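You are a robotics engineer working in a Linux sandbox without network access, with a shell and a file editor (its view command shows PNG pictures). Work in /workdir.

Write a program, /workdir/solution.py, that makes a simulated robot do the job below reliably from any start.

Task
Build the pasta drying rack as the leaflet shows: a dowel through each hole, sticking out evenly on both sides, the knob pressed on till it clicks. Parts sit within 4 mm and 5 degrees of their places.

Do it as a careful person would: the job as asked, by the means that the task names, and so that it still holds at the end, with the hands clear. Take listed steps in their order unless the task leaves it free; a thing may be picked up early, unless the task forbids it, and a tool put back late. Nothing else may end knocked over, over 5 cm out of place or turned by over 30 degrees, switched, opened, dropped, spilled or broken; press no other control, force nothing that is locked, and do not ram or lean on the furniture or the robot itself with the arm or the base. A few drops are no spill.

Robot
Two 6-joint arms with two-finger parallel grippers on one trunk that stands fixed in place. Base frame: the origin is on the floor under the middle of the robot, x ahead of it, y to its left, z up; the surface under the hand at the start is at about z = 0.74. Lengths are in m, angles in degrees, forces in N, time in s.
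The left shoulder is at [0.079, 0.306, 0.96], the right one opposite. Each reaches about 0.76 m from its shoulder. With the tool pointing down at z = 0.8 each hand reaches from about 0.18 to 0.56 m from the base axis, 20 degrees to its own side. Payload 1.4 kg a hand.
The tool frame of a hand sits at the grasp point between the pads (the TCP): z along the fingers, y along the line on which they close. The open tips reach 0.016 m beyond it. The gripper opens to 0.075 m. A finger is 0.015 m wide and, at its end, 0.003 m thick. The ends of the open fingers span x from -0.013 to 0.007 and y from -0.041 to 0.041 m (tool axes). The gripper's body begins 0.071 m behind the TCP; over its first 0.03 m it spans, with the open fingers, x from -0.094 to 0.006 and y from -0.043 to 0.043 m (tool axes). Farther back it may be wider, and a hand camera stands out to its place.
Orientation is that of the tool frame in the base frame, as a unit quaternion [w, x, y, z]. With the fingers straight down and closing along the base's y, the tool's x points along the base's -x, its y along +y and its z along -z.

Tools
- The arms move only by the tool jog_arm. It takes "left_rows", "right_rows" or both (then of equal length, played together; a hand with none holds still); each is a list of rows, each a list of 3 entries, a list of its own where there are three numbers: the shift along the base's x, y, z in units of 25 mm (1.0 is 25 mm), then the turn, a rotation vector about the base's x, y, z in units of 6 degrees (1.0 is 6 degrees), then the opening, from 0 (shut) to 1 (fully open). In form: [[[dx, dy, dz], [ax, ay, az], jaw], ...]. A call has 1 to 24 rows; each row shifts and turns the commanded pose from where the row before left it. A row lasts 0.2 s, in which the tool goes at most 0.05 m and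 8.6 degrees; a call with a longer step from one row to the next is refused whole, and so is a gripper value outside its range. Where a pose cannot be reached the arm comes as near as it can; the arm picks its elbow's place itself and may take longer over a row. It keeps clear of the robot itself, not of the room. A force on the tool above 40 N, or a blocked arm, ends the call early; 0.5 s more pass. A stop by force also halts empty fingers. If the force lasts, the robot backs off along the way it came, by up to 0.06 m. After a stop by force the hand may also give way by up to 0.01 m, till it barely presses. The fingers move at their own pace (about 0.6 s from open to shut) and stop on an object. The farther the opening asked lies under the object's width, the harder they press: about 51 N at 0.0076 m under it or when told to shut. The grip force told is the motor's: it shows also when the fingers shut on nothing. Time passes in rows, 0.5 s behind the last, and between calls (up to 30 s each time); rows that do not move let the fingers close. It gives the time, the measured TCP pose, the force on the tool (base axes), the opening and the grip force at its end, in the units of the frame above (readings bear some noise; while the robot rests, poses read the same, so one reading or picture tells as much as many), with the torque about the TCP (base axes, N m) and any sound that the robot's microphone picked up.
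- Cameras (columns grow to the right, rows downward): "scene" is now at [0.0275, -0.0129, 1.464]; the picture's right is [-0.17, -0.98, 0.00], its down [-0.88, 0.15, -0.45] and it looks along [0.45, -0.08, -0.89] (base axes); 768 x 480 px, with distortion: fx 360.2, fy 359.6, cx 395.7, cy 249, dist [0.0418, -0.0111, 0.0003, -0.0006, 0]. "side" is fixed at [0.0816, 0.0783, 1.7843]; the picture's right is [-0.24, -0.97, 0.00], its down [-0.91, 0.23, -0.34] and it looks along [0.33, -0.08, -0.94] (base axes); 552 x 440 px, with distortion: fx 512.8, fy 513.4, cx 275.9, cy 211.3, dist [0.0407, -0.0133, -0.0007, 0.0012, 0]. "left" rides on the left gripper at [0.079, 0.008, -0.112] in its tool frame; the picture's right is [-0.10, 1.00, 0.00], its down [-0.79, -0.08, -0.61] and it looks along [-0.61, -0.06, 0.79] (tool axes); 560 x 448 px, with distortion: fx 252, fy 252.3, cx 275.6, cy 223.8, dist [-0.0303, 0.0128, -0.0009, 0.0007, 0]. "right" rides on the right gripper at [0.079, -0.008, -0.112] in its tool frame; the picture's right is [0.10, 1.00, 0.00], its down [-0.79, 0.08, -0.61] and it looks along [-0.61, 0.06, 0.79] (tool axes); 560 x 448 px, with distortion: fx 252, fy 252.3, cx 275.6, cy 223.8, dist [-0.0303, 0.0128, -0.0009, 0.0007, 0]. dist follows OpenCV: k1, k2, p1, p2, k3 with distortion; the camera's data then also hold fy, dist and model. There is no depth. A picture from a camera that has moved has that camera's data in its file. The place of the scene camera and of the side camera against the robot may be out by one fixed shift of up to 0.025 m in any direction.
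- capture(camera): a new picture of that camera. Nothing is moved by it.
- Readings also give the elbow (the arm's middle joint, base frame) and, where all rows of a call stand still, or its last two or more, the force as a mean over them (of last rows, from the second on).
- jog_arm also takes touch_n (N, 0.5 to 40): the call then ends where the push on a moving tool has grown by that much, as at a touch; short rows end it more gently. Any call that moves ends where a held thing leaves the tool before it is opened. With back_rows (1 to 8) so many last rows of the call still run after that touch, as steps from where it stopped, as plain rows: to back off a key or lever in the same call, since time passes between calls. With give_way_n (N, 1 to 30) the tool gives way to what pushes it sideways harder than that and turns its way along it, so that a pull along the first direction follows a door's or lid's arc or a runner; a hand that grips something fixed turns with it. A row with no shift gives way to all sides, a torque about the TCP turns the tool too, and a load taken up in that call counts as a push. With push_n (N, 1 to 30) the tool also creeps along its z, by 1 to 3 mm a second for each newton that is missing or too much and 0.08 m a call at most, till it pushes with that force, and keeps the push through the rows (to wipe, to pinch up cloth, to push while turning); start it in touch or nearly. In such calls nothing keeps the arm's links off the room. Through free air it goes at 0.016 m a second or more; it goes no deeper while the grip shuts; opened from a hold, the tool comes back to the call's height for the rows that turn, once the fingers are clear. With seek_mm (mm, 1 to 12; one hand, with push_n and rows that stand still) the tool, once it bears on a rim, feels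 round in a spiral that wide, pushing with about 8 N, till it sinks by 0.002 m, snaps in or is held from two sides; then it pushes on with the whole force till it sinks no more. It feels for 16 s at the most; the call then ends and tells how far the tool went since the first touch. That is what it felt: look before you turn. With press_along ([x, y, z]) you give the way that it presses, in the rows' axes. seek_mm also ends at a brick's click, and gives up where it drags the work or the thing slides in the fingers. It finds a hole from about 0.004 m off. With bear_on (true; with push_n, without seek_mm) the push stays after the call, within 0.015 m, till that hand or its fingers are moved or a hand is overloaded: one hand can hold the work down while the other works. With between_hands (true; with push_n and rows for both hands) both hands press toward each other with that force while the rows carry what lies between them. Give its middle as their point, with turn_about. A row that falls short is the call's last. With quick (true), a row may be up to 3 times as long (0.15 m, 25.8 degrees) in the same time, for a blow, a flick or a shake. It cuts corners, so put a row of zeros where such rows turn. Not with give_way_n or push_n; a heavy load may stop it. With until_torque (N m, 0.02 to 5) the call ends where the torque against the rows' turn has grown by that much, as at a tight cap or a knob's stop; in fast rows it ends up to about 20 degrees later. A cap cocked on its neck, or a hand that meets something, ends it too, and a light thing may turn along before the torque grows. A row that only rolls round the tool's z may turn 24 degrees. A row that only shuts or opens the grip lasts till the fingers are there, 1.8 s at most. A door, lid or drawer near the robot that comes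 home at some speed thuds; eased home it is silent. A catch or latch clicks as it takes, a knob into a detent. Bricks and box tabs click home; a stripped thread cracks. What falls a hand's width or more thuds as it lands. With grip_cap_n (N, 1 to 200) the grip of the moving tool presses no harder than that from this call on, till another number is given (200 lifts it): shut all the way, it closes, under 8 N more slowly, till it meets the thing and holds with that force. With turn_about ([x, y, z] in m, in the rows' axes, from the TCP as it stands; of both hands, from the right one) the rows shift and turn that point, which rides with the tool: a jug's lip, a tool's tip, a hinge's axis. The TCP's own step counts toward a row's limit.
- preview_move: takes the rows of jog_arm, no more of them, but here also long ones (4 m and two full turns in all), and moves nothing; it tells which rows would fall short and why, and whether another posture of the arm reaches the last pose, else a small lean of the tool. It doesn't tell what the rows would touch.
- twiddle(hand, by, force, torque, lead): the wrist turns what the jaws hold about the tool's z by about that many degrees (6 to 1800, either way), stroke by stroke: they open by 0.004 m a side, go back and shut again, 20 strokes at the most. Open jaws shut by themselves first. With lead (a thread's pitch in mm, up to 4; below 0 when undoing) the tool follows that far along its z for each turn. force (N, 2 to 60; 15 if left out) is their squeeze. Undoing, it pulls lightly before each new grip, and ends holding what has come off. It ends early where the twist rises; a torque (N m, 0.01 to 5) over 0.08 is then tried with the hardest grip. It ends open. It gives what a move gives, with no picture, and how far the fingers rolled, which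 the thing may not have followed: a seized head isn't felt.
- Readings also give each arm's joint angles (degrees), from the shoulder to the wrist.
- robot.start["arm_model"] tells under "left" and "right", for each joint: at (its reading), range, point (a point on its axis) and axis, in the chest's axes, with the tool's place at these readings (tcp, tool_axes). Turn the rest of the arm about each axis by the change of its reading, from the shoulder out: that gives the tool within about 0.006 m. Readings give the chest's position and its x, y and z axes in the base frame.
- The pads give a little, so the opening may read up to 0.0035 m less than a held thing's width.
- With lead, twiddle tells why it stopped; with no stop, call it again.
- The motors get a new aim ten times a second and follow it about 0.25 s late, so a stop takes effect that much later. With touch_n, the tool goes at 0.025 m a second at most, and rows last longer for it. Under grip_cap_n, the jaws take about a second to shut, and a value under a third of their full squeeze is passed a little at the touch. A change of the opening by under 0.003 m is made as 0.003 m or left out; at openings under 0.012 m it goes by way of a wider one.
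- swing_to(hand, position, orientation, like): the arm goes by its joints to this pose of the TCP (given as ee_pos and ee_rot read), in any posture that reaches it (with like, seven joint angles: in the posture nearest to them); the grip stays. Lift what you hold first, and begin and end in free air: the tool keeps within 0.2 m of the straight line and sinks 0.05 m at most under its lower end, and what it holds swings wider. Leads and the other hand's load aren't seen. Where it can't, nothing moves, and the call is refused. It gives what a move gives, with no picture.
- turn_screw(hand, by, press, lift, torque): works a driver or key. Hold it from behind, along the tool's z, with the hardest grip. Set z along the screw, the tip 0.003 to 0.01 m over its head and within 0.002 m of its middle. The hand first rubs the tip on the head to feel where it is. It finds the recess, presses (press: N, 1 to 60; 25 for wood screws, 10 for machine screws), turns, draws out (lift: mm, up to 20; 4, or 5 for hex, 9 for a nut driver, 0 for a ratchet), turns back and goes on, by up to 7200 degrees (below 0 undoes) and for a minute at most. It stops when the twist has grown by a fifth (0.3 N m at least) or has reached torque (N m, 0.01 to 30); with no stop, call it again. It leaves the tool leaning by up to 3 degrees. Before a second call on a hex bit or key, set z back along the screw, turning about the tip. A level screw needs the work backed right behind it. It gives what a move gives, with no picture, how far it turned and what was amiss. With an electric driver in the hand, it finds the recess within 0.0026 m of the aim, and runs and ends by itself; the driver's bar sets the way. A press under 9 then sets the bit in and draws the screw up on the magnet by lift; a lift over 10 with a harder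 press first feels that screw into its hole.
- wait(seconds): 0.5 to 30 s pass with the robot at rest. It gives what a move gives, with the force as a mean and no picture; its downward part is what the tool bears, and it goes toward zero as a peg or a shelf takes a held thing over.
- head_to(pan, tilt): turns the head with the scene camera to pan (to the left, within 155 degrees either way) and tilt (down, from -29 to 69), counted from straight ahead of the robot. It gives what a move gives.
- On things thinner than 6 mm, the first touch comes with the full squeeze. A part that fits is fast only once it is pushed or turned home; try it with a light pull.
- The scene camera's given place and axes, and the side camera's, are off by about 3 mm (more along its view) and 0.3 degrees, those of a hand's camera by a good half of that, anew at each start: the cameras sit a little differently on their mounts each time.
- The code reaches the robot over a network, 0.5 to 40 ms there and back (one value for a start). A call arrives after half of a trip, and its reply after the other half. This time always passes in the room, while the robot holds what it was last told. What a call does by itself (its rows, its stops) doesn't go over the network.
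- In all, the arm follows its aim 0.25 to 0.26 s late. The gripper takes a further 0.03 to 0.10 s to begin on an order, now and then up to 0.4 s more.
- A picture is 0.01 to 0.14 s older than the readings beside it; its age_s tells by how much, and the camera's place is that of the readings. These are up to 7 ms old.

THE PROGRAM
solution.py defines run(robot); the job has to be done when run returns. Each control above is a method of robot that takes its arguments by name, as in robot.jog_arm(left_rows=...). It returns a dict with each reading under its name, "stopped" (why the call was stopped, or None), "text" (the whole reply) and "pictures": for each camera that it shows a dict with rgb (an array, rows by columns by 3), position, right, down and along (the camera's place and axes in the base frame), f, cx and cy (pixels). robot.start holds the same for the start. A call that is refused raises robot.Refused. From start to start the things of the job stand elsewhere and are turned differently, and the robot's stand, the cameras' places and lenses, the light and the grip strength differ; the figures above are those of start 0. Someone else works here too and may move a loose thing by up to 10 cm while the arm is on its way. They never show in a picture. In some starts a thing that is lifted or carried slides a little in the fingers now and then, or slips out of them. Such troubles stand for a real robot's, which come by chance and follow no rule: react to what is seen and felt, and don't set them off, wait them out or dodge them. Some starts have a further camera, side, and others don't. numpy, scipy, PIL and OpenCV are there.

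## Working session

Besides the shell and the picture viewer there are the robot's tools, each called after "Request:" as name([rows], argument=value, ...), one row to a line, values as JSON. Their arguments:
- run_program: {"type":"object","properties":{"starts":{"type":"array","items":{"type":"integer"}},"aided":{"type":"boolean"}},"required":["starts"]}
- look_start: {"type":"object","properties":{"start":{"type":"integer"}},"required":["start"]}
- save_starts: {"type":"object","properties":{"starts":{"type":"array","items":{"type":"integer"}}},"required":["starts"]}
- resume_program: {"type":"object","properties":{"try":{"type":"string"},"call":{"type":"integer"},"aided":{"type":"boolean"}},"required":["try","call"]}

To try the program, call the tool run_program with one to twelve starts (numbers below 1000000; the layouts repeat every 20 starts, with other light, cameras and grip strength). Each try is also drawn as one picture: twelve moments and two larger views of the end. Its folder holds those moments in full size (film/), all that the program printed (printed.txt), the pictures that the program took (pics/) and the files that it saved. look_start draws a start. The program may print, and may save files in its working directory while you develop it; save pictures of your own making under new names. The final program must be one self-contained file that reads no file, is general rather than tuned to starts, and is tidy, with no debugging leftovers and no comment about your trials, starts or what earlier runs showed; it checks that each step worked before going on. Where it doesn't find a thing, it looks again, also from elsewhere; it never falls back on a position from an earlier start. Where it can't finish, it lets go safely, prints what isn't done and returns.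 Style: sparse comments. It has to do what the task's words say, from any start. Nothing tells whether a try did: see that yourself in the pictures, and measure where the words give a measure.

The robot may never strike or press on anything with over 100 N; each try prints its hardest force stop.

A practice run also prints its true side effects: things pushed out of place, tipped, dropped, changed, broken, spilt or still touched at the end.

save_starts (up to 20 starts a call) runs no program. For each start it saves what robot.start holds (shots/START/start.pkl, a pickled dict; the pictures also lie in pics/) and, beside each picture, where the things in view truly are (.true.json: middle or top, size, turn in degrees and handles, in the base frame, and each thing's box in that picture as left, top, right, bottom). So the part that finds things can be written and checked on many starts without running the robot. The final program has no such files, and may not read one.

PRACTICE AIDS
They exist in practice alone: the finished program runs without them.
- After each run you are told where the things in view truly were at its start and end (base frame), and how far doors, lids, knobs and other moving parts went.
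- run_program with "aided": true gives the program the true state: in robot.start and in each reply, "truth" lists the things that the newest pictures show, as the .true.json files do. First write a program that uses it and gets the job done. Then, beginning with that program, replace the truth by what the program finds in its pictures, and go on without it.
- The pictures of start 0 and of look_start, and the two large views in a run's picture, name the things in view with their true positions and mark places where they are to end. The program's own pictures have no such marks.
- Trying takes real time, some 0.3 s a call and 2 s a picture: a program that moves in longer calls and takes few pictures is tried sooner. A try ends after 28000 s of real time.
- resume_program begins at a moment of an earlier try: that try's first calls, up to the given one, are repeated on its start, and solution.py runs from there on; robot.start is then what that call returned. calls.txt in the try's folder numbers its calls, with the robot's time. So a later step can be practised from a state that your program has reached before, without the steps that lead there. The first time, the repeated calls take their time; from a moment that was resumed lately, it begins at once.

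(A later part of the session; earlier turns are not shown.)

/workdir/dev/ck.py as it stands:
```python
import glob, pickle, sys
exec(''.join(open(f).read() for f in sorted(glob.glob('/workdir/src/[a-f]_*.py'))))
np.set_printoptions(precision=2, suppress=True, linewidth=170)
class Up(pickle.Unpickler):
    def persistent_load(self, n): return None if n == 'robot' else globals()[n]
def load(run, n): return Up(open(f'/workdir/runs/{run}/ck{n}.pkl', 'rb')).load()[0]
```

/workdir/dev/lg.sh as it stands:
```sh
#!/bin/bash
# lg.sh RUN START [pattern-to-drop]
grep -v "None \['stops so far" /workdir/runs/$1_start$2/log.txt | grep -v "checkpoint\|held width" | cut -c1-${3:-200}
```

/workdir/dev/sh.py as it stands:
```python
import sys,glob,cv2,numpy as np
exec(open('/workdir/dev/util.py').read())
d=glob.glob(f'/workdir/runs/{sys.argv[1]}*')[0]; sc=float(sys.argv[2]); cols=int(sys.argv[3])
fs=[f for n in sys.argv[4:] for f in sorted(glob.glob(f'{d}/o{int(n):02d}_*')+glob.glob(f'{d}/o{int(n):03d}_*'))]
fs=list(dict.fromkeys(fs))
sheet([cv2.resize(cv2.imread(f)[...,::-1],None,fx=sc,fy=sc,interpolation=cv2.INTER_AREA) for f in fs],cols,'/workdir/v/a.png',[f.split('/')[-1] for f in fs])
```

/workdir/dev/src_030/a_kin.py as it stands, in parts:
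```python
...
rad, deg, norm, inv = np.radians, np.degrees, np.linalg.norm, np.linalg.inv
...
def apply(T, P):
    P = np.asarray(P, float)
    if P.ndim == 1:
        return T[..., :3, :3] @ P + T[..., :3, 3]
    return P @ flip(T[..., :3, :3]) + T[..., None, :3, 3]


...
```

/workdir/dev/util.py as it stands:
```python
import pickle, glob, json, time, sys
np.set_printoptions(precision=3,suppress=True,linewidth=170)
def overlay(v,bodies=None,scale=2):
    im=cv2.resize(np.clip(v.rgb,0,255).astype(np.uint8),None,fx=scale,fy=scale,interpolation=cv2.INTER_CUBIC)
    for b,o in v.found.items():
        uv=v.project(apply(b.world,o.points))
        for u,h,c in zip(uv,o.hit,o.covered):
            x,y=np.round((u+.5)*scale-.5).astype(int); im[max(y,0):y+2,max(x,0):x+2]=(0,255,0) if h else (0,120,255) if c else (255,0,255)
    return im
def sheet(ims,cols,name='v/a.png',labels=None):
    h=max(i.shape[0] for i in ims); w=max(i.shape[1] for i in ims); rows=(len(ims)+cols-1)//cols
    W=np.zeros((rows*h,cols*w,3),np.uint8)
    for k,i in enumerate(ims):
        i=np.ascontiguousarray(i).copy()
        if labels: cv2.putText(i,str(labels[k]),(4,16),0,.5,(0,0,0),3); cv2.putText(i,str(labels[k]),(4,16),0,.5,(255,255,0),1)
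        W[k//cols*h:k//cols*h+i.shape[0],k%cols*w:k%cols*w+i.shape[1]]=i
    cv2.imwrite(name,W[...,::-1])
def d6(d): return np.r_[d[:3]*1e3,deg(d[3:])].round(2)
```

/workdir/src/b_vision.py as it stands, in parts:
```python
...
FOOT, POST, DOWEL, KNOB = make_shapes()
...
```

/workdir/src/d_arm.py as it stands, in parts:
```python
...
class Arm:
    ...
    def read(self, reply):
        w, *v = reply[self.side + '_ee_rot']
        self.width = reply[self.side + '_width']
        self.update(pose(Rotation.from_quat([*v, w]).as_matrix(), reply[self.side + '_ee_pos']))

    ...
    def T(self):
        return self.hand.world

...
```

Request:
run_program(starts=[1,4,5,6], aided=true)

```text
start 1: the program ran to its end; ended at 868 s after 611 calls; force stops 0; side effects: rack dowel is still touched; picture: runs/033_start1/film.png
truly, at the start (base frame, m): rack foot middle [0.405, -0.09, 0.755], turned -105.0 degrees; rack post middle [0.339, 0.059, 0.754], turned -86.0 degrees; long dowel middle [0.332, 0.248, 0.757], turned 0.0 degrees; long dowel middle [0.333, 0.208, 0.757], turned 0.0 degrees; long dowel middle [0.353, -0.245, 0.757], turned -1.0 degrees; long dowel middle [0.352, -0.285, 0.757], turned -1.0 degrees; long dowel middle [0.333, 0.168, 0.757], turned 0.0 degrees; long dowel middle [0.333, 0.129, 0.757], turned 0.0 degrees; long dowel middle [0.352, -0.325, 0.757], turned -1.0 degrees; long dowel middle [0.351, -0.364, 0.757], turned -1.0 degrees; red knob middle [0.249, -0.128, 0.756], turned -98.0 degrees; dowel rest middle [0.333, 0.188, 0.748], turned -90.0 degrees; dowel rest middle [0.352, -0.304, 0.748], turned -91.0 degrees; leaflet middle [0.634, -0.038, 0.873], turned -92.0 degrees; long peppermint stick middle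 [0.465, 0.346, 0.758], turned -90.0 degrees
truly, at the end (base frame, m): rack foot middle [0.392, -0.118, 0.755], turned -133.0 degrees; rack post middle [0.392, -0.118, 0.889], turned -133.0 degrees; long dowel middle [0.39, -0.12, 0.976], turned 46.0 degrees; long dowel middle [0.393, -0.117, 0.928], turned 47.0 degrees; long dowel middle [0.389, -0.115, 0.856], turned -43.0 degrees; long dowel middle [0.387, -0.114, 0.904], turned -44.0 degrees; long dowel middle [0.392, -0.119, 0.88], turned 47.0 degrees; long dowel middle [0.391, -0.119, 0.832], turned 47.0 degrees; long dowel middle [0.391, -0.117, 0.952], turned -43.0 degrees; long dowel middle [0.592, -0.304, 1.008], turned -44.0 degrees; red knob middle [0.225, -0.068, 0.756], turned 35.0 degrees; gingerbread man middle [0.245, 0.518, 0.778], turned -90.0 degrees; short peppermint stick middle [0.27, 0.462, 0.769], turned -90.0 degrees; fir tree cookie middle [0.295, 0.518, 0.779], turned -90.0 degrees; short peppermint stick middle [0.32, 0.462, 0.769], turned -90.0 degrees; surfboard cookie middle [0.345, 0.518, 0.783], turned -90.0 degrees
Not done: there is no free way for the right arm

start 4: the program ran to its end; ended at 1764 s after 1085 calls; force stops 0; side effects: none; picture: runs/033_start4/film.png
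truly, at the start (base frame, m): rack foot middle [0.353, -0.007, 0.755], turned -102.0 degrees; rack post middle [0.314, 0.12, 0.754], turned -90.0 degrees; long dowel middle [0.307, 0.329, 0.757], turned 2.0 degrees; long dowel middle [0.308, 0.289, 0.757], turned 2.0 degrees; long dowel middle [0.287, -0.18, 0.757], turned -4.0 degrees; long dowel middle [0.284, -0.22, 0.757], turned -4.0 degrees; long dowel middle [0.309, 0.249, 0.757], turned 2.0 degrees; long dowel middle [0.311, 0.21, 0.757], turned 2.0 degrees; long dowel middle [0.281, -0.26, 0.757], turned -4.0 degrees; long dowel middle [0.278, -0.298, 0.757], turned -4.0 degrees; red knob middle [0.222, -0.118, 0.756], turned 59.0 degrees; dowel rest middle [0.283, -0.239, 0.748], turned -94.0 degrees; dowel rest middle [0.309, 0.27, 0.748], turned -88.0 degrees; leaflet middle [0.583, -0.133, 0.873], turned -92.0 degrees; long peppermint stick middle [0.415, 0.396, 0.758], turned -90.0 degrees; gingerbread roof middle [0.415, 0.481, 0.755], turned -90.0 degrees
truly, at the end (base frame, m): rack foot middle [0.407, 0.064, 0.755], turned -133.0 degrees; rack post middle [0.407, 0.064, 0.889], turned -134.0 degrees; long dowel middle [0.407, 0.064, 0.975], turned 46.0 degrees; long dowel middle [0.409, 0.065, 0.927], turned 46.0 degrees; long dowel middle [0.407, 0.064, 0.855], turned -44.0 degrees; long dowel middle [0.408, 0.063, 0.903], turned -44.0 degrees; long dowel middle [0.407, 0.063, 0.879], turned 46.0 degrees; long dowel middle [0.408, 0.064, 0.831], turned 47.0 degrees; long dowel middle [0.407, 0.063, 0.951], turned 136.0 degrees; long dowel middle [0.408, 0.063, 0.999], turned 137.0 degrees; red knob middle [0.407, 0.064, 1.036], turned -12.0 degrees; short peppermint stick middle [0.22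, 0.512, 0.769], turned -90.0 degrees; short peppermint stick middle [0.27, 0.512, 0.769], turned -90.0 degrees; gingerbread man middle [0.195, 0.568, 0.778], turned -90.0 degrees; fir tree cookie middle [0.245, 0.568, 0.779], turned -90.0 degrees; surfboard cookie middle [0.295, 0.568, 0.783], turned -90.0 degrees

start 5: the program ran to its end; ended at 198 s after 120 calls; force stops 0; side effects: rack post is still touched; picture: runs/033_start5/film.png
truly, at the start (base frame, m): rack foot middle [0.368, -0.112, 0.755], turned -90.0 degrees; rack post middle [0.298, 0.03, 0.754], turned -91.0 degrees; long dowel middle [0.269, 0.208, 0.757], turned 5.0 degrees; long dowel middle [0.272, 0.168, 0.757], turned 5.0 degrees; long dowel middle [0.319, -0.316, 0.757], turned -1.0 degrees; long dowel middle [0.319, -0.356, 0.757], turned -1.0 degrees; long dowel middle [0.276, 0.128, 0.757], turned 5.0 degrees; long dowel middle [0.28, 0.089, 0.757], turned 5.0 degrees; long dowel middle [0.318, -0.396, 0.757], turned -1.0 degrees; long dowel middle [0.317, -0.435, 0.757], turned -1.0 degrees; red knob middle [0.269, -0.143, 0.756], turned 103.0 degrees; dowel rest middle [0.274, 0.148, 0.748], turned -85.0 degrees; dowel rest middle [0.318, -0.375, 0.748], turned -91.0 degrees; long peppermint stick middle [0.415, 0.296, 0.758], turned -90.0 degrees; leaflet middle [0.581, -0.101, 0.873], turned -87.0 degrees; short peppermint stick middle [0.27, 0.412, 0.769], turned -90.0 degrees
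truly, at the end (base frame, m): rack foot middle [0.296, -0.122, 0.755], turned -136.0 degrees; rack post middle [0.293, -0.122, 0.92], turned -136.0 degrees; long dowel middle [0.269, 0.208, 0.757], turned 5.0 degrees; long dowel middle [0.272, 0.168, 0.757], turned 5.0 degrees; long dowel middle [0.319, -0.316, 0.757], turned -1.0 degrees; long dowel middle [0.319, -0.356, 0.757], turned -1.0 degrees; long dowel middle [0.276, 0.128, 0.757], turned 5.0 degrees; long dowel middle [0.28, 0.089, 0.757], turned 5.0 degrees; long dowel middle [0.318, -0.396, 0.757], turned -1.0 degrees; long dowel middle [0.317, -0.435, 0.757], turned -1.0 degrees; red knob middle [0.301, -0.259, 0.756], turned 27.0 degrees; dowel rest middle [0.318, -0.375, 0.748], turned -91.0 degrees; leaflet middle [0.581, -0.101, 0.873], turned -87.0 degrees; dowel rest middle [0.274, 0.148, 0.748], turned -85.0 degrees
Not done: there is no free way for the left arm

start 6: the program ran to its end; ended at 1366 s after 889 calls; force stops 0; side effects: none; picture: runs/033_start6/film.png
truly, at the start (base frame, m): rack foot middle [0.382, -0.107, 0.755], turned -85.0 degrees; rack post middle [0.354, 0.026, 0.754], turned -93.0 degrees; long dowel middle [0.359, 0.215, 0.757], turned 3.0 degrees; long dowel middle [0.362, 0.175, 0.757], turned 3.0 degrees; long dowel middle [0.327, -0.285, 0.757], turned -6.0 degrees; long dowel middle [0.323, -0.324, 0.757], turned -6.0 degrees; long dowel middle [0.364, 0.135, 0.757], turned 3.0 degrees; long dowel middle [0.367, 0.096, 0.757], turned 3.0 degrees; long dowel middle [0.319, -0.364, 0.757], turned -6.0 degrees; long dowel middle [0.314, -0.403, 0.757], turned -6.0 degrees; red knob middle [0.259, -0.117, 0.756], turned 31.0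 degrees; dowel rest middle [0.321, -0.344, 0.748], turned -96.0 degrees; dowel rest middle [0.363, 0.155, 0.748], turned -87.0 degrees; leaflet middle [0.624, -0.123, 0.873], turned -89.0 degrees; long peppermint stick middle [0.465, 0.296, 0.758], turned -90.0 degrees; short peppermint stick middle [0.27, 0.412, 0.769], turned -90.0 degrees
truly, at the end (base frame, m): rack foot middle [0.493, -0.164, 0.755], turned -84.0 degrees; rack post middle [0.493, -0.164, 0.889], turned -83.0 degrees; long dowel middle [0.496, -0.188, 0.975], turned 97.0 degrees; long dowel middle [0.488, -0.121, 0.926], turned 97.0 degrees; long dowel middle [0.49, -0.164, 0.855], turned 8.0 degrees; long dowel middle [0.503, -0.162, 0.903], turned 7.0 degrees; long dowel middle [0.489, -0.129, 0.879], turned 97.0 degrees; long dowel middle [0.49, -0.132, 0.831], turned 97.0 degrees; long dowel middle [0.504, -0.162, 0.951], turned 8.0 degrees; long dowel middle [0.394, -0.115, 0.841], turned -18.0 degrees; red knob middle [0.465, -0.269, 0.756], turned -7.0 degrees; dowel rest middle [0.32, -0.347, 0.748], turned -97.0 degrees; dowel rest middle [0.363, 0.155, 0.748], turned -86.0 degrees
Not done: the left hand missed the dowel
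```

```bash
cd /workdir; dev/lg.sh 033 5 190 | grep -v "STEP" | head -50; echo; dev/lg.sh 033 1 170 | grep -v "STEP\| slide \|entered\| enter " | head -90
```

```text
   9.8   find 0 missing []
  28.4    TRUTH new dowel rest [274. 148. 748.] -85.0 @ pic 1
  28.4    ERR 1 f [-2. 10. -0.]
  42.9    slid 3 dowel 12
  50.8   see 4l f 112/114 p 112/112 k 56/56 d0 56/72 d1 81/98 d2 54/62 d3 48/59 d4 105/126 | moved [-2.6 -2.1 -0.1 -0.   0.   0.1] ASTRAY d7
  64.7    ERR 5 f [ 2. 12.  0.]
  79.3    slid 7 dowel -14
  88.6  pick k right grasp 1 comfort 13 [ 264.37 -137.76  755.82]
  98.7    ERR 10 k [ 8.  1. -0.]
 100.1    ERR 11 k [ 8.  1. -0.]
 106.1    ERR 12 13 k [6. 0. 0.]
 106.1  put k [ 295.  -251.5  756. ]
 109.3    ERR 14 15 k [3. 8. 1.]
 115.5    TRUTH moved red knob [ 269. -143.  756.] 103.0 -> [ 301. -259.  756.] 27.0 @ pic 16
 115.5    ERR 16 k [ 2.  8. -0.]
 115.5  put off [ 0.4 -1.7 -0.1  0.  -0.   0. ]
 115.5  pick f right grasp 2 comfort 20 [ 363.4  -104.51  740.21]
 118.5    ERR 17 f [8. 6. 0.]
 119.9    ERR 18 f [8. 6. 0.]
 127.7    ERR 19 20 f [8. 5. 1.]
 127.7  put f [ 290.  -115.5  740. ]
 130.6    ERR 21 22 f [0. 8. 2.]
 137.5    TRUTH moved rack foot [ 368. -112.  755.] -90.0 -> [ 296. -122.  755.] -136.0 @ pic 23
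 137.5    ERR 23 f [1. 9. 0.]
 137.5  put off [-0.1  0.6  0.3  0.   0.   0.1]
 137.5  pick p left grasp 21 comfort 13 [149.5   35.2  754.15]
 147.1    ERR 24 p [  0.  -6. -14.]
 148.5    ERR 25 p [  0.  -6. -15.]
 156.5    ERR 26 27 p [  2.  -8. -10.]
 156.5    inhand 26 27 p [-2.4 -1.1 -2.8 -0.4  0.6  0. ]
 156.5  enter p left comfort 10 way [-0.  0. -1.]
 161.5    slid 28 post 47
 161.5    ERR 28 p [ 3. -3. 47.] f [1. 9. 0.]
 161.5    inhand 28 p [-40.6  -0.4 -19.2  -0.4   1.7   0.6]
 165.8    slid 29 post -26
 165.8    ERR 29 p [ 1. -4.  9.] f [ 1. 10.  0.]
 165.8    inhand 29 p [34.3  0.7 15.6  1.5 -0.   0.8]
 167.1    ERR 30 p [ 1. -2.  8.] f [ 1. 10.  0.]
 168.3    ERR 31 p [ 1. -3.  7.] f [ 1. 10.  0.]
 171.8    !! ["right hand out of reach, approached as far as the arm can: row 13 (row 13: the arm would meet the robot's body; short by 0.015 m and 7.0 degrees)"]
 172.5    !! ["right hand out of reach, approached as far as the arm can: row 1 (row 1: the arm would meet the robot's body; short by 0.011 m and 7.0 degrees)"]
 173.2    !! ["right hand out of reach, approached as far as the arm can: row 1 (row 1: the arm would meet the robot's body; short by 0.013 m and 6.0 degrees)"]
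 173.9    !! ["right hand out of reach, approached as far as the arm can: row 1 (row 1: the arm would meet the robot's body; short by 0.015 m and 6.0 degrees)"]
 174.7    !! ["right hand out of reach, approached as far as the arm can: row 1 (row 1: the arm would meet the robot's body; short by 0.016 m and 8.0 degrees)"]
 175.4    !! ["right hand out of reach, approached as far as the arm can: row 1 (row 1: the arm would meet the robot's body; short by 0.013 m and 6.0 degrees)"]
 175.4 TROUBLE the right camera has no place to look from @ ['set_post:1577', 'enter:1487', 'watch:1448', 'visit:1006']
 180.3   find 32 missing []
 180.3  enter p left comfort 4 way [-0.  0. -1.]
 182.1    slid 33 post 54
 182.1    ERR 33 p [ 2. -3. 61.] f [1. 9. 0.]

  10.2   find 0 missing []
  28.8    TRUTH new dowel rest [ 352. -304.  748.] -91.0 @ pic 1
  28.8    ERR 1 f [  2. -20.  -0.]
  46.1   see 3l f 83/86 p 155/162 d0 37/38 d2 20/20 d3 24/24 | moved [ 1.6  0.   0.  -0.   0.  -0. ] ASTRAY d7
  68.7    ERR 5 f [ -3. -17.   1.]
  86.3  pick k right grasp 0 comfort 13 [ 257.11 -138.32  755.64]
  95.0    ERR 10 k [10.  3. -0.]
  96.4    ERR 11 k [ 9.  2. -0.]
 102.6    ERR 12 13 k [13.  1. -1.]
 102.6    inhand 12 13 k [-1.3  2.3 -0.4  0.1 -2.2 -0.1]
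 102.6  put k [230.68 -68.53 756.  ]
 113.9    TRUTH moved red knob [ 249. -128.  756.] -98.0 -> [225. -68. 756.] 35.0 @ pic 16
 113.9    ERR 16 k [-0. -6. -0.]
 113.9  put off [ 0.5 -1.6 -0.  -0.   0.   0. ]
 113.9  pick f right grasp 2 comfort 20 [ 413.68 -102.57  740.69]
 116.1    ERR 17 f [-8. -8.  1.]
 118.5    ERR 18 f [-8. -9.  1.]
 124.7    ERR 19 20 f [ -9. -11.   2.]
 124.7  put f [370.68 -99.53 740.  ]
 127.2    ERR 21 22 f [ -3. -12.   3.]
 134.3    TRUTH moved rack foot [405. -90. 755.] -105.0 -> [364. -89. 755.] -134.0 @ pic 23
 134.3    ERR 23 f [ -2. -12.   0.]
 134.3  put off [0.2 1.1 0.4 0.  0.  0.1]
 134.3  pick p left grasp 1 comfort 20 [209.58  40.24 754.49]
 143.7    ERR 24 p [ 1. 10. 10.]
 145.2    ERR 25 p [ 1. 10. 10.]
 150.2    ERR 26 27 p [ 1. 11. 11.]
 155.7    ERR 28 f [ -2. -13.   0.]
 161.0    ERR 29 f [ -2. -13.   0.]
 162.3    ERR 30 f [ -2. -13.   0.]
 165.7    ERR 31 f [ -2. -13.   0.]
 167.2    ERR 32 f [ -2. -13.   0.]
 168.5    ERR 33 f [ -2. -13.   0.]
 169.7    ERR 34 f [ -2. -13.   0.]
 176.5    slid 35 post 2
 176.5    ERR 35 f [ -2. -14.   0.]
 178.3    slid 36 post 2
 178.3    ERR 36 f [ -2. -14.   0.]
 182.6    ERR 37 f [ -2. -14.   0.]
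 182.6  pick d0 left grasp 14 comfort 24 [345.01 119.28 756.72]
 191.2    ERR 38 d0 [-12.  11.  -0.]
 192.6    ERR 39 d0 [-12.  11.  -0.]
 197.7    ERR 40 41 d0 [-14.  10.   1.]
 202.9    ERR 42 d0 [-3.  3. -2.] f [ -2. -14.   0.]
 208.2    ERR 43 d0 [-3.  3. -3.] f [ -2. -14.   0.]
 209.6    ERR 44 d0 [-0.  3. -3.] f [ -2. -14.   0.]
 214.1    ERR 45 d0 [-0.  3. -3.] f [ -3. -14.   0.]
 215.7    ERR 46 d0 [-1.  3. -3.] f [ -3. -14.   0.]
 217.0    ERR 47 d0 [-1.  3. -3.] f [ -3. -14.   0.]
 218.3    ERR 48 d0 [-1.  4. -3.] f [ -3. -14.   0.]
 225.2    ERR 49 d0 [-1.  3. -3.] f [ -3. -13.   0.]
 228.1    ERR 50 d0 [ 0.  3. -3.] f [ -3. -13.   0.]
 230.3    ERR 51 f [ -3. -13.   0.]
 232.5    ERR 52 f [ -4. -13.   0.]
 234.7    ERR 53 f [ -3. -13.   0.]
 236.9    ERR 54 f [ -3. -13.   0.]
 238.7    ERR 55 f [ -4. -13.   0.]
 240.1    ERR 56 f [ -3. -13.   0.]
 244.8    ERR 57 58 f [ -3. -14.   0.]
 244.8    TRUE post [364. -89. 889.] 0:-1.4 | est -1.1
 244.8  pick d1 right grasp 14 comfort 21 [ 356.09 -257.35  756.75]
 255.8    ERR 59 d1 [-1. 11. -0.]
 257.3    ERR 60 d1 [-1. 11. -0.]
 263.0    ERR 61 62 d1 [-3. 11.  0.]
 266.6    ERR 63 d1 [-2.  5.  1.] f [ -3. -13.   0.]
 266.6    inhand 63 d1 [ 0.5  0.3  3.6 -0.   0.3 -0.1]
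 274.4    ERR 64 d1 [-1.  5.  2.] f [ -3. -14.   0.]
 275.9    ERR 65 d1 [1. 4. 2.] f [ -3. -14.   0.]
 278.0    ERR 66 d1 [1. 3. 2.] f [ -3. -14.   0.]
 279.5    ERR 67 d1 [1. 3. 3.] f [ -3. -14.   0.]
 286.4    ERR 68 d1 [2. 3. 3.] f [ -3. -14.   0.]
 289.4    ERR 69 d1 [1. 3. 3.] f [ -3. -14.   0.]
 291.8    ERR 70 d1 [0. 3. 3.] f [ -3. -14.   0.]
 294.2    ERR 71 d1 [0. 3. 3.] f [ -3. -14.   0.]
 296.5    ERR 72 d1 [1. 2. 3.] f [ -3. -14.   0.]
 298.7    ERR 73 f [ -3. -14.   0.]
 300.6    ERR 74 f [ -3. -14.   0.]
 302.0    ERR 75 f [ -3. -14.   0.]
 306.7    ERR 76 77 f [ -3. -14.   0.]
 306.7    TRUE post [364. -89. 889.] 0:-1.4 1:0.0 | est -1.3 -0.2
 306.7  pick d7 left grasp 13 comfort 24 [347.04 159.58 757.26]
 316.2    ERR 78 d7 [-14.  10.   0.]
 317.6    ERR 79 d7 [-14.  10.   0.]
 323.7    ERR 80 81 d7 [-15.  11.   2.]
 328.0    ERR 82 d7 [-4.  4. -2.] f [ -3. -14.   0.]
 332.2    ERR 83 d7 [-2.  3. -3.] f [ -3. -13.   0.]
 333.6    ERR 84 d7 [-2.  2. -3.] f [ -3. -13.   0.]
 334.9    ERR 85 d7 [-1.  2. -3.] f [ -3. -13.   0.]
 341.4    ERR 86 d7 [-2.  3. -3.] f [ -3. -13.   0.]
 343.0    ERR 87 d7 [-2.  2. -3.] f [ -3. -13.   0.]
```

```bash
cd /workdir; cat > dev/an21.py <<'E'
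exec(open('/workdir/dev/ck.py').read())
import json
for run in ('030_start1','033_start1','030_start2','030_start3','030_start4','033_start4','033_start5','033_start6'):
    j=load(run,4); n=int(run.split('start')[1]); T={}
    for f in sorted(glob.glob(f'/workdir/shots/{n}/pics/*.true.json')):
        for o in json.load(open(f))['things']: T[(o['name'],tuple(o['centre']))]=np.array(o['centre'])
    E=[];P=[]
    for b in j.parts:
        c=apply(b.world,{FOOT:.015*Z,POST:.141*Z}.get(b.shape,0*Z)); nm={FOOT:'rack foot',POST:'rack post',KNOB:'red knob',DOWEL:'long dowel'}[b.shape]
        E.append(min((c-p for k,p in T.items() if k[0]==nm),key=norm)); P.append(c)
    E=np.array(E)*1e3; P=np.array(P); yaw=-np.polyfit(P[:,1],E[:,0],1)[0]/1e3
    cam=json.load(open(sorted(glob.glob(f'/workdir/runs/{run}/pics/*_scene.json'))[1]))
    print(run,'mean',E.mean(0),'sd',E.std(0),'yaw %.1f'%deg(yaw),'head',(j.scene_eye.place-cam['position'])*1e3,'offs',deg(j.arms[0].flange.offsets).round(1),deg(j.arms[1].flange.offsets).round(1))
E
python dev/an21.py; python dev/sh.py 033_start5 0.7 3 28 29 31
```

```text
030_start1 mean [  9.68 -11.88  -0.01] sd [4.11 1.28 0.43] yaw -1.1 head [  4.35 -21.67  16.22] offs [ 0.7 -0.2 -0.1 -3.9 -2.5  1.4] [-1.   0.5 -0.9  1.   2.6 -2.9]
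033_start1 mean [  9.6  -12.    -0.03] sd [4.05 1.54 0.38] yaw -1.1 head [  5.35 -20.77  16.24] offs [ 0.8 -0.2 -0.  -4.  -2.5  1.4] [-0.9  0.6 -1.   1.   2.7 -2.9]
030_start2 mean [-6.57 -2.25 -0.04] sd [0.76 1.06 0.51] yaw 0.2 head [-15.57 -16.19  14.91] offs [-0.7  0.7  0.1  2.5 -1.8 -5.2] [-0.6  0.1 -0.4  2.8  0.3 -1.7]
030_start3 mean [-5.37 -3.55 -0.01] sd [2.13 1.43 0.57] yaw -0.6 head [-9.16  4.99  7.54] offs [ 0.8 -0.   0.4  0.2  0.3  1.3] [-0.7  0.5  0.   2.1  1.1  0.9]
030_start4 mean [14.68  4.89 -0.02] sd [7.05 1.68 0.59] yaw 1.8 head [-1.49 -4.66 13.04] offs [-3.2  0.6 -0.5 -0.  -1.9  5. ] [ 1.7 -0.7  0.8 -6.3 -0.3 -3.1]
033_start4 mean [14.77  4.18 -0.  ] sd [7.48 1.84 0.58] yaw 1.9 head [-0.15 -2.36 14.19] offs [-3.1  0.5 -0.6  0.  -1.9  5. ] [ 1.7 -0.7  0.8 -6.3 -0.3 -3.2]
033_start5 mean [-5.45  5.04  0.01] sd [4.99 1.06 0.75] yaw 1.2 head [-7.7  -9.01 14.24] offs [-2.6  0.6  0.7  4.6 -0.4 -0.4] [ 0.7 -0.1  0.8  0.  -0.9  2.1]
033_start6 mean [-3.63  1.32 -0.01] sd [1.8  1.19 0.48] yaw 0.5 head [-13.57  -7.19   7.71] offs [-0.9  0.9  0.1  1.6 -0.5  0.6] [ 0.4 -0.4  0.5  0.1  0.   0.2]
```

View /workdir/v/a.png

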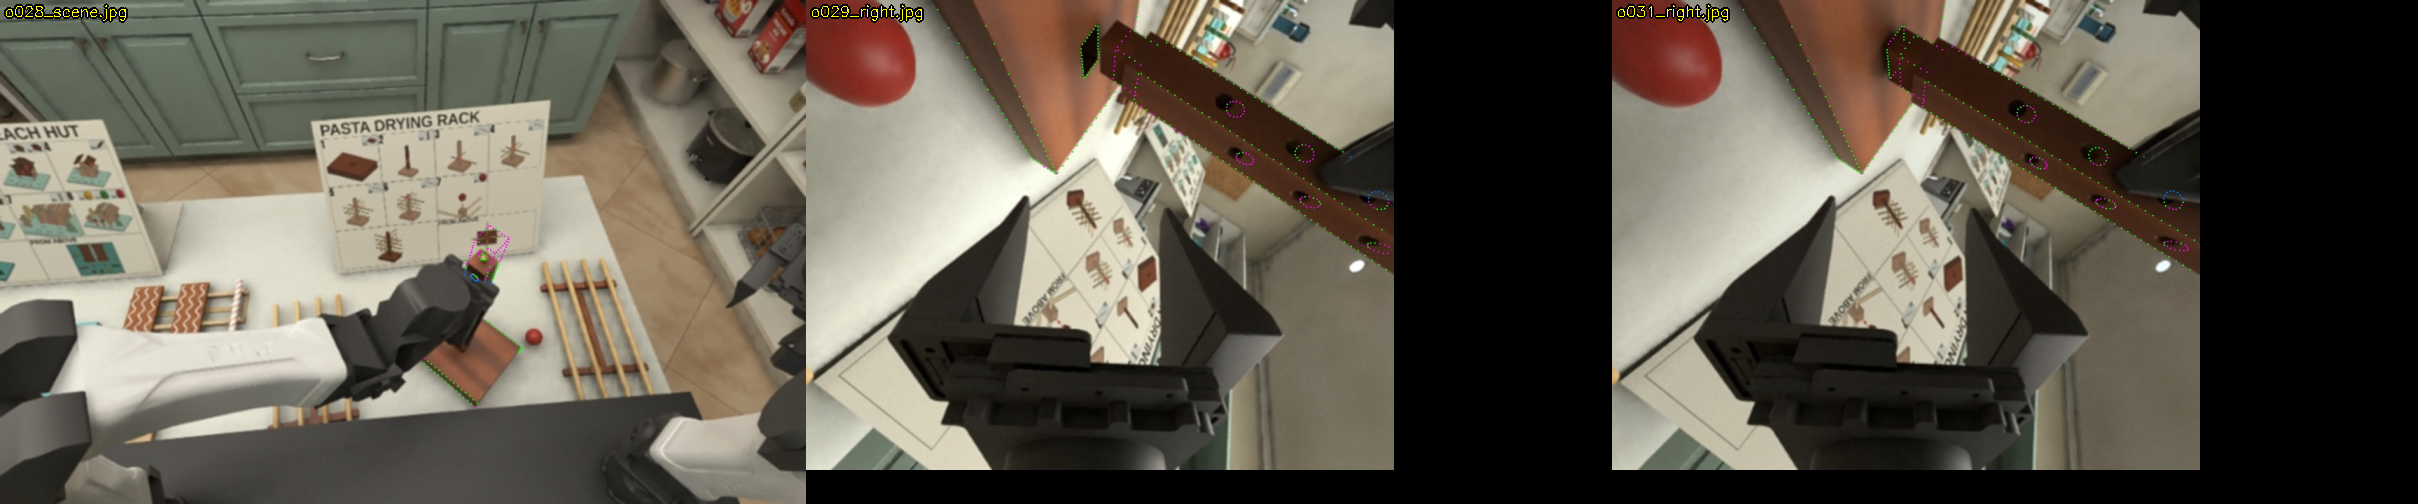

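```bash
cd /workdir; dev/lg.sh 033 1 150 | grep -v "STEP\|entered\| enter \|ERR\| slide \| put \|pick" | tail -n +9 | head -40;  echo; dev/lg.sh 033 6 150 | grep -v "STEP\|entered\| enter \|ERR\| slide \| put \|pick" | head -64
```

```text
 244.8    TRUE post [364. -89. 889.] 0:-1.4 | est -1.1
 266.6    inhand 63 d1 [ 0.5  0.3  3.6 -0.   0.3 -0.1]
 306.7    TRUE post [364. -89. 889.] 0:-1.4 1:0.0 | est -1.3 -0.2
 373.7    TRUE post [364. -89. 889.] 0:-1.4 1:0.0 2:0.0 | est -1.2 -0.2 -0.4
 395.3    inhand 105 d4 [-0.5 -0.3 -3.8  0.  -0.  -0.1]
 402.9    inhand 106 d4 [-1.9 -0.1  3.2 -0.  -0.1 -0.4]
 430.9    slid 117 dowel -8
 432.9    slid 118 dowel -32
 432.9    inhand 118 d4 [-30.4  -0.2   5.6   0.   -0.1   0. ]
 435.6    TRUTH moved rack foot [364. -89. 755.] -134.0 -> [ 376. -100.  755.] -133.0 @ pic 119
 435.6    slid 119 dowel 22
 435.6    inhand 119 d4 [27.9  0.3 -5.1  0.   0.1  0.1]
 435.6   see 119l d4 86/106 f 4/11 | moved [-20.   20.2   0.5   0.3   0.3   0.1] ASTRAY p
 438.7    slid 120 dowel -16
 438.7    inhand 120 d4 [-9.3  0.1  1.8  0.   0.1  0.1]
 440.7    TRUTH moved rack foot [ 376. -100.  755.] -133.0 -> [ 382. -107.  755.] -134.0 @ pic 121
 440.7    slid 121 dowel 6
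 440.7    inhand 121 d4 [13.6 -0.3 -2.7  0.   0.1 -0. ]
 443.4    TRUTH moved rack foot [ 382. -107.  755.] -134.0 -> [ 384. -110.  755.] -134.0 @ pic 122
 443.4    slid 122 dowel -6
 445.1    slid 123 dowel -4
 446.6    slid 124 dowel -5
 448.2    slid 125 dowel -3
 449.8    slid 126 dowel -3
 451.3    slid 127 dowel -4
 452.9    slid 128 dowel -5
 454.4    slid 129 dowel -11
 454.4    inhand 129 d4 [-7.8 -0.1  1.9 -0.   0.1 -0. ]
 459.5 TROUBLE dowel 4 sticks in its hole @ ['thread:1692', 'centre:1672', 'slide:1629']
 471.4   find 131 missing []
 471.4    TRUE post [ 384. -110.  889.] 0:-1.4 1:-3.5 2:0.0 3:-6.4 | est -1.2 -0.2 -0.5 1.0
 533.6    TRUE post [ 384. -110.  889.] 0:-1.4 1:-3.5 2:0.0 3:-6.4 4:2.1 | est -1.2 -0.2 -0.5 1.0 1.7
 576.7    slid 165 dowel -21
 576.7    inhand 165 d5 [-19.5  -0.1   3.6   0.    0.    0. ]
 579.0    TRUTH moved rack foot [ 384. -110.  755.] -134.0 -> [ 392. -118.  755.] -134.0 @ pic 166
 579.0   see 166s d5 72/80 p 105/126 | moved [ 1.9  2.  -1.  -0.  -0.1 -0.2] ASTRAY f
 587.7   see 168l d5 64/76 f 13/24 | moved [-1.1  1.4 -0.7  0.2  0.2 -0. ] ASTRAY p
 596.1    slid 170 dowel 4
 596.1    inhand 170 d5 [ 8.   0.3 -2.2 -0.  -0.2 -0.1]
 597.5    slid 171 dowel 4

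   9.7   find 0 missing []
  28.9    TRUTH new dowel rest [ 321. -344.  748.] -96.0 @ pic 1
 103.4   see 14r 15s  | moved [ 0.  0.  0. -0.  0.  0.] ASTRAY k
 110.7    TRUTH moved red knob [ 259. -117.  756.] 31.0 -> [ 462. -256.  756.] 16.0 @ pic 16
 134.2    TRUTH moved rack foot [ 382. -107.  755.] -85.0 -> [ 343. -123.  755.] -135.0 @ pic 23
 143.9    slid 24 post 3
 155.6    slid 28 post 11
 208.8    inhand 43 d2 [-0.4 -0.1  4.1 -0.1  1.7 -0.5]
 243.2    slid 53 dowel -28
 243.2    inhand 53 d2 [-28.1   0.    5.4  -0.    0.1  -0.1]
 245.8    TRUTH moved rack foot [ 343. -123.  755.] -135.0 -> [ 352. -110.  755.] -136.0 @ pic 54
 245.8    slid 54 dowel 6
 245.8    inhand 54 d2 [ 9.1 -0.2 -1.5  0.  -0.  -0. ]
 245.8   see 54r d2 62/86 f 30/66 | moved [-6.2 -6.9  0.   0.  -0.1  0. ] ASTRAY p
 245.8   see 54r d2 60/83 f 30/66 | moved [ 0.1 -0.   0.1 -0.   0.   0. ] ASTRAY p
 249.2 TROUBLE the post is not where it was @ ['thread:1692', 'centre:1672', 'slide:1627', 'confirm:1350']
 261.7   find 55 missing []
 267.6    slid 56 dowel 27
 277.1  REGRIP [-9.8  -9.68  0.16]
 297.6    slid 60 dowel 4
 297.6    inhand 60 d2 [ 3.8  0.5  0.3 -0.  -0.   0.3]
 302.0    slid 62 dowel 4
 303.6    slid 63 dowel 3
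 308.6    TRUE post [ 352. -110.  889.] 0:1.4 | est 1.2
 357.6    slid 79 dowel -18
 357.6    inhand 79 d0 [-14.8  -0.1   2.7   0.    0.    0.1]
 363.8    slid 81 dowel 11
 363.8    inhand 81 d0 [13.8 -0.  -2.4  0.  -0.1 -0. ]
 390.8    slid 91 dowel -12
 390.8    inhand 91 d0 [-11.3  -0.1   2.2  -0.   -0.1  -0. ]
 395.4    TRUTH moved rack foot [ 352. -110.  755.] -136.0 -> [ 355. -112.  755.] -135.0 @ pic 93
 401.3    TRUTH moved rack foot [ 355. -112.  755.] -135.0 -> [ 347. -104.  755.] -135.0 @ pic 96
 401.3    slid 96 dowel -3
 401.3    inhand 96 d0 [10.   0.1 -2.1  0.   0.2  0.2]
 406.7    TRUE post [ 347. -104.  889.] 0:1.4 1:-1.4 | est 1.1 -1.0
 470.6    slid 120 dowel -5
 497.2  REGRIP [ 1.94  1.99 -0.01]
 535.1    slid 136 dowel -9
 545.9    TRUE post [ 347. -104.  889.] 0:0.7 1:-1.4 2:-2.8 | est 1.4 -1.0 -2.0
 568.4    slid 143 dowel -6
 591.8    slid 152 dowel -12
 591.8    inhand 152 d1 [-9.3 -0.1  1.4  0.  -0.1 -0. ]
 603.0    slid 156 157 dowel 14
 622.2  REGRIP [ 6.92 -6.63 -0.02]
 646.8    TRUE post [ 347. -104.  889.] 0:1.4 1:-1.4 2:-2.1 3:1.4 | est 1.4 -0.8 -2.0 -0.6
 700.8    slid 183 184 dowel 6
 700.8    TRUE post [ 347. -104.  889.] 0:1.4 1:-1.4 2:-2.1 3:1.4 4:-1.4 | est 1.4 -0.8 -2.0 -0.6 1.0
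 718.7    TRUTH new long dowel [ 313. -406.  757.] -7.0 @ pic 187
 772.2    TRUE post [ 347. -104.  889.] 0:1.4 1:-1.4 2:-2.1 3:4.2 4:-1.4 5:0.0 | est 1.4 -0.8 -2.0 -0.6 0.9 0.3
 813.5    slid 220 dowel 28
 813.5    inhand 220 d5 [21.5  0.1 -3.9  0.  -0.1  0.2]
 826.6    slid 225 226 dowel -9
 848.2  REGRIP [-13.45 -13.79   0.09]
 859.3    slid 229 dowel -24
 869.7    slid 231 dowel 20
 869.7    inhand 231 d5 [21.8 -0.7  0.   0.2  0.   0.2]
 882.9    TRUE post [ 347. -104.  889.] 0:0.7 1:-1.4 2:-2.1 3:4.2 4:-1.4 5:0.0 6:-2.8 | est 1.8 -0.8 -1.5 -0.7 -0.0 0.2 -1.9
 912.2    slid 243 dowel 21
 912.2    inhand 243 d4 [16.2  0.1 -3.4 -0.1 -3.5 -0.7]
 916.2    slid 245 dowel -10
 916.2    inhand 245 d4 [-18.7   0.    5.5  -0.3   0.1   0.3]
 929.2    TRUTH moved rack foot [ 347. -104.  755.] -135.0 -> [ 353. -110.  755.] -135.0 @ pic 250
 929.2    slid 250 dowel -9
 929.2    inhand 250 d4 [-8.4  0.2  2.9 -0.   0.2 -0.2]
```

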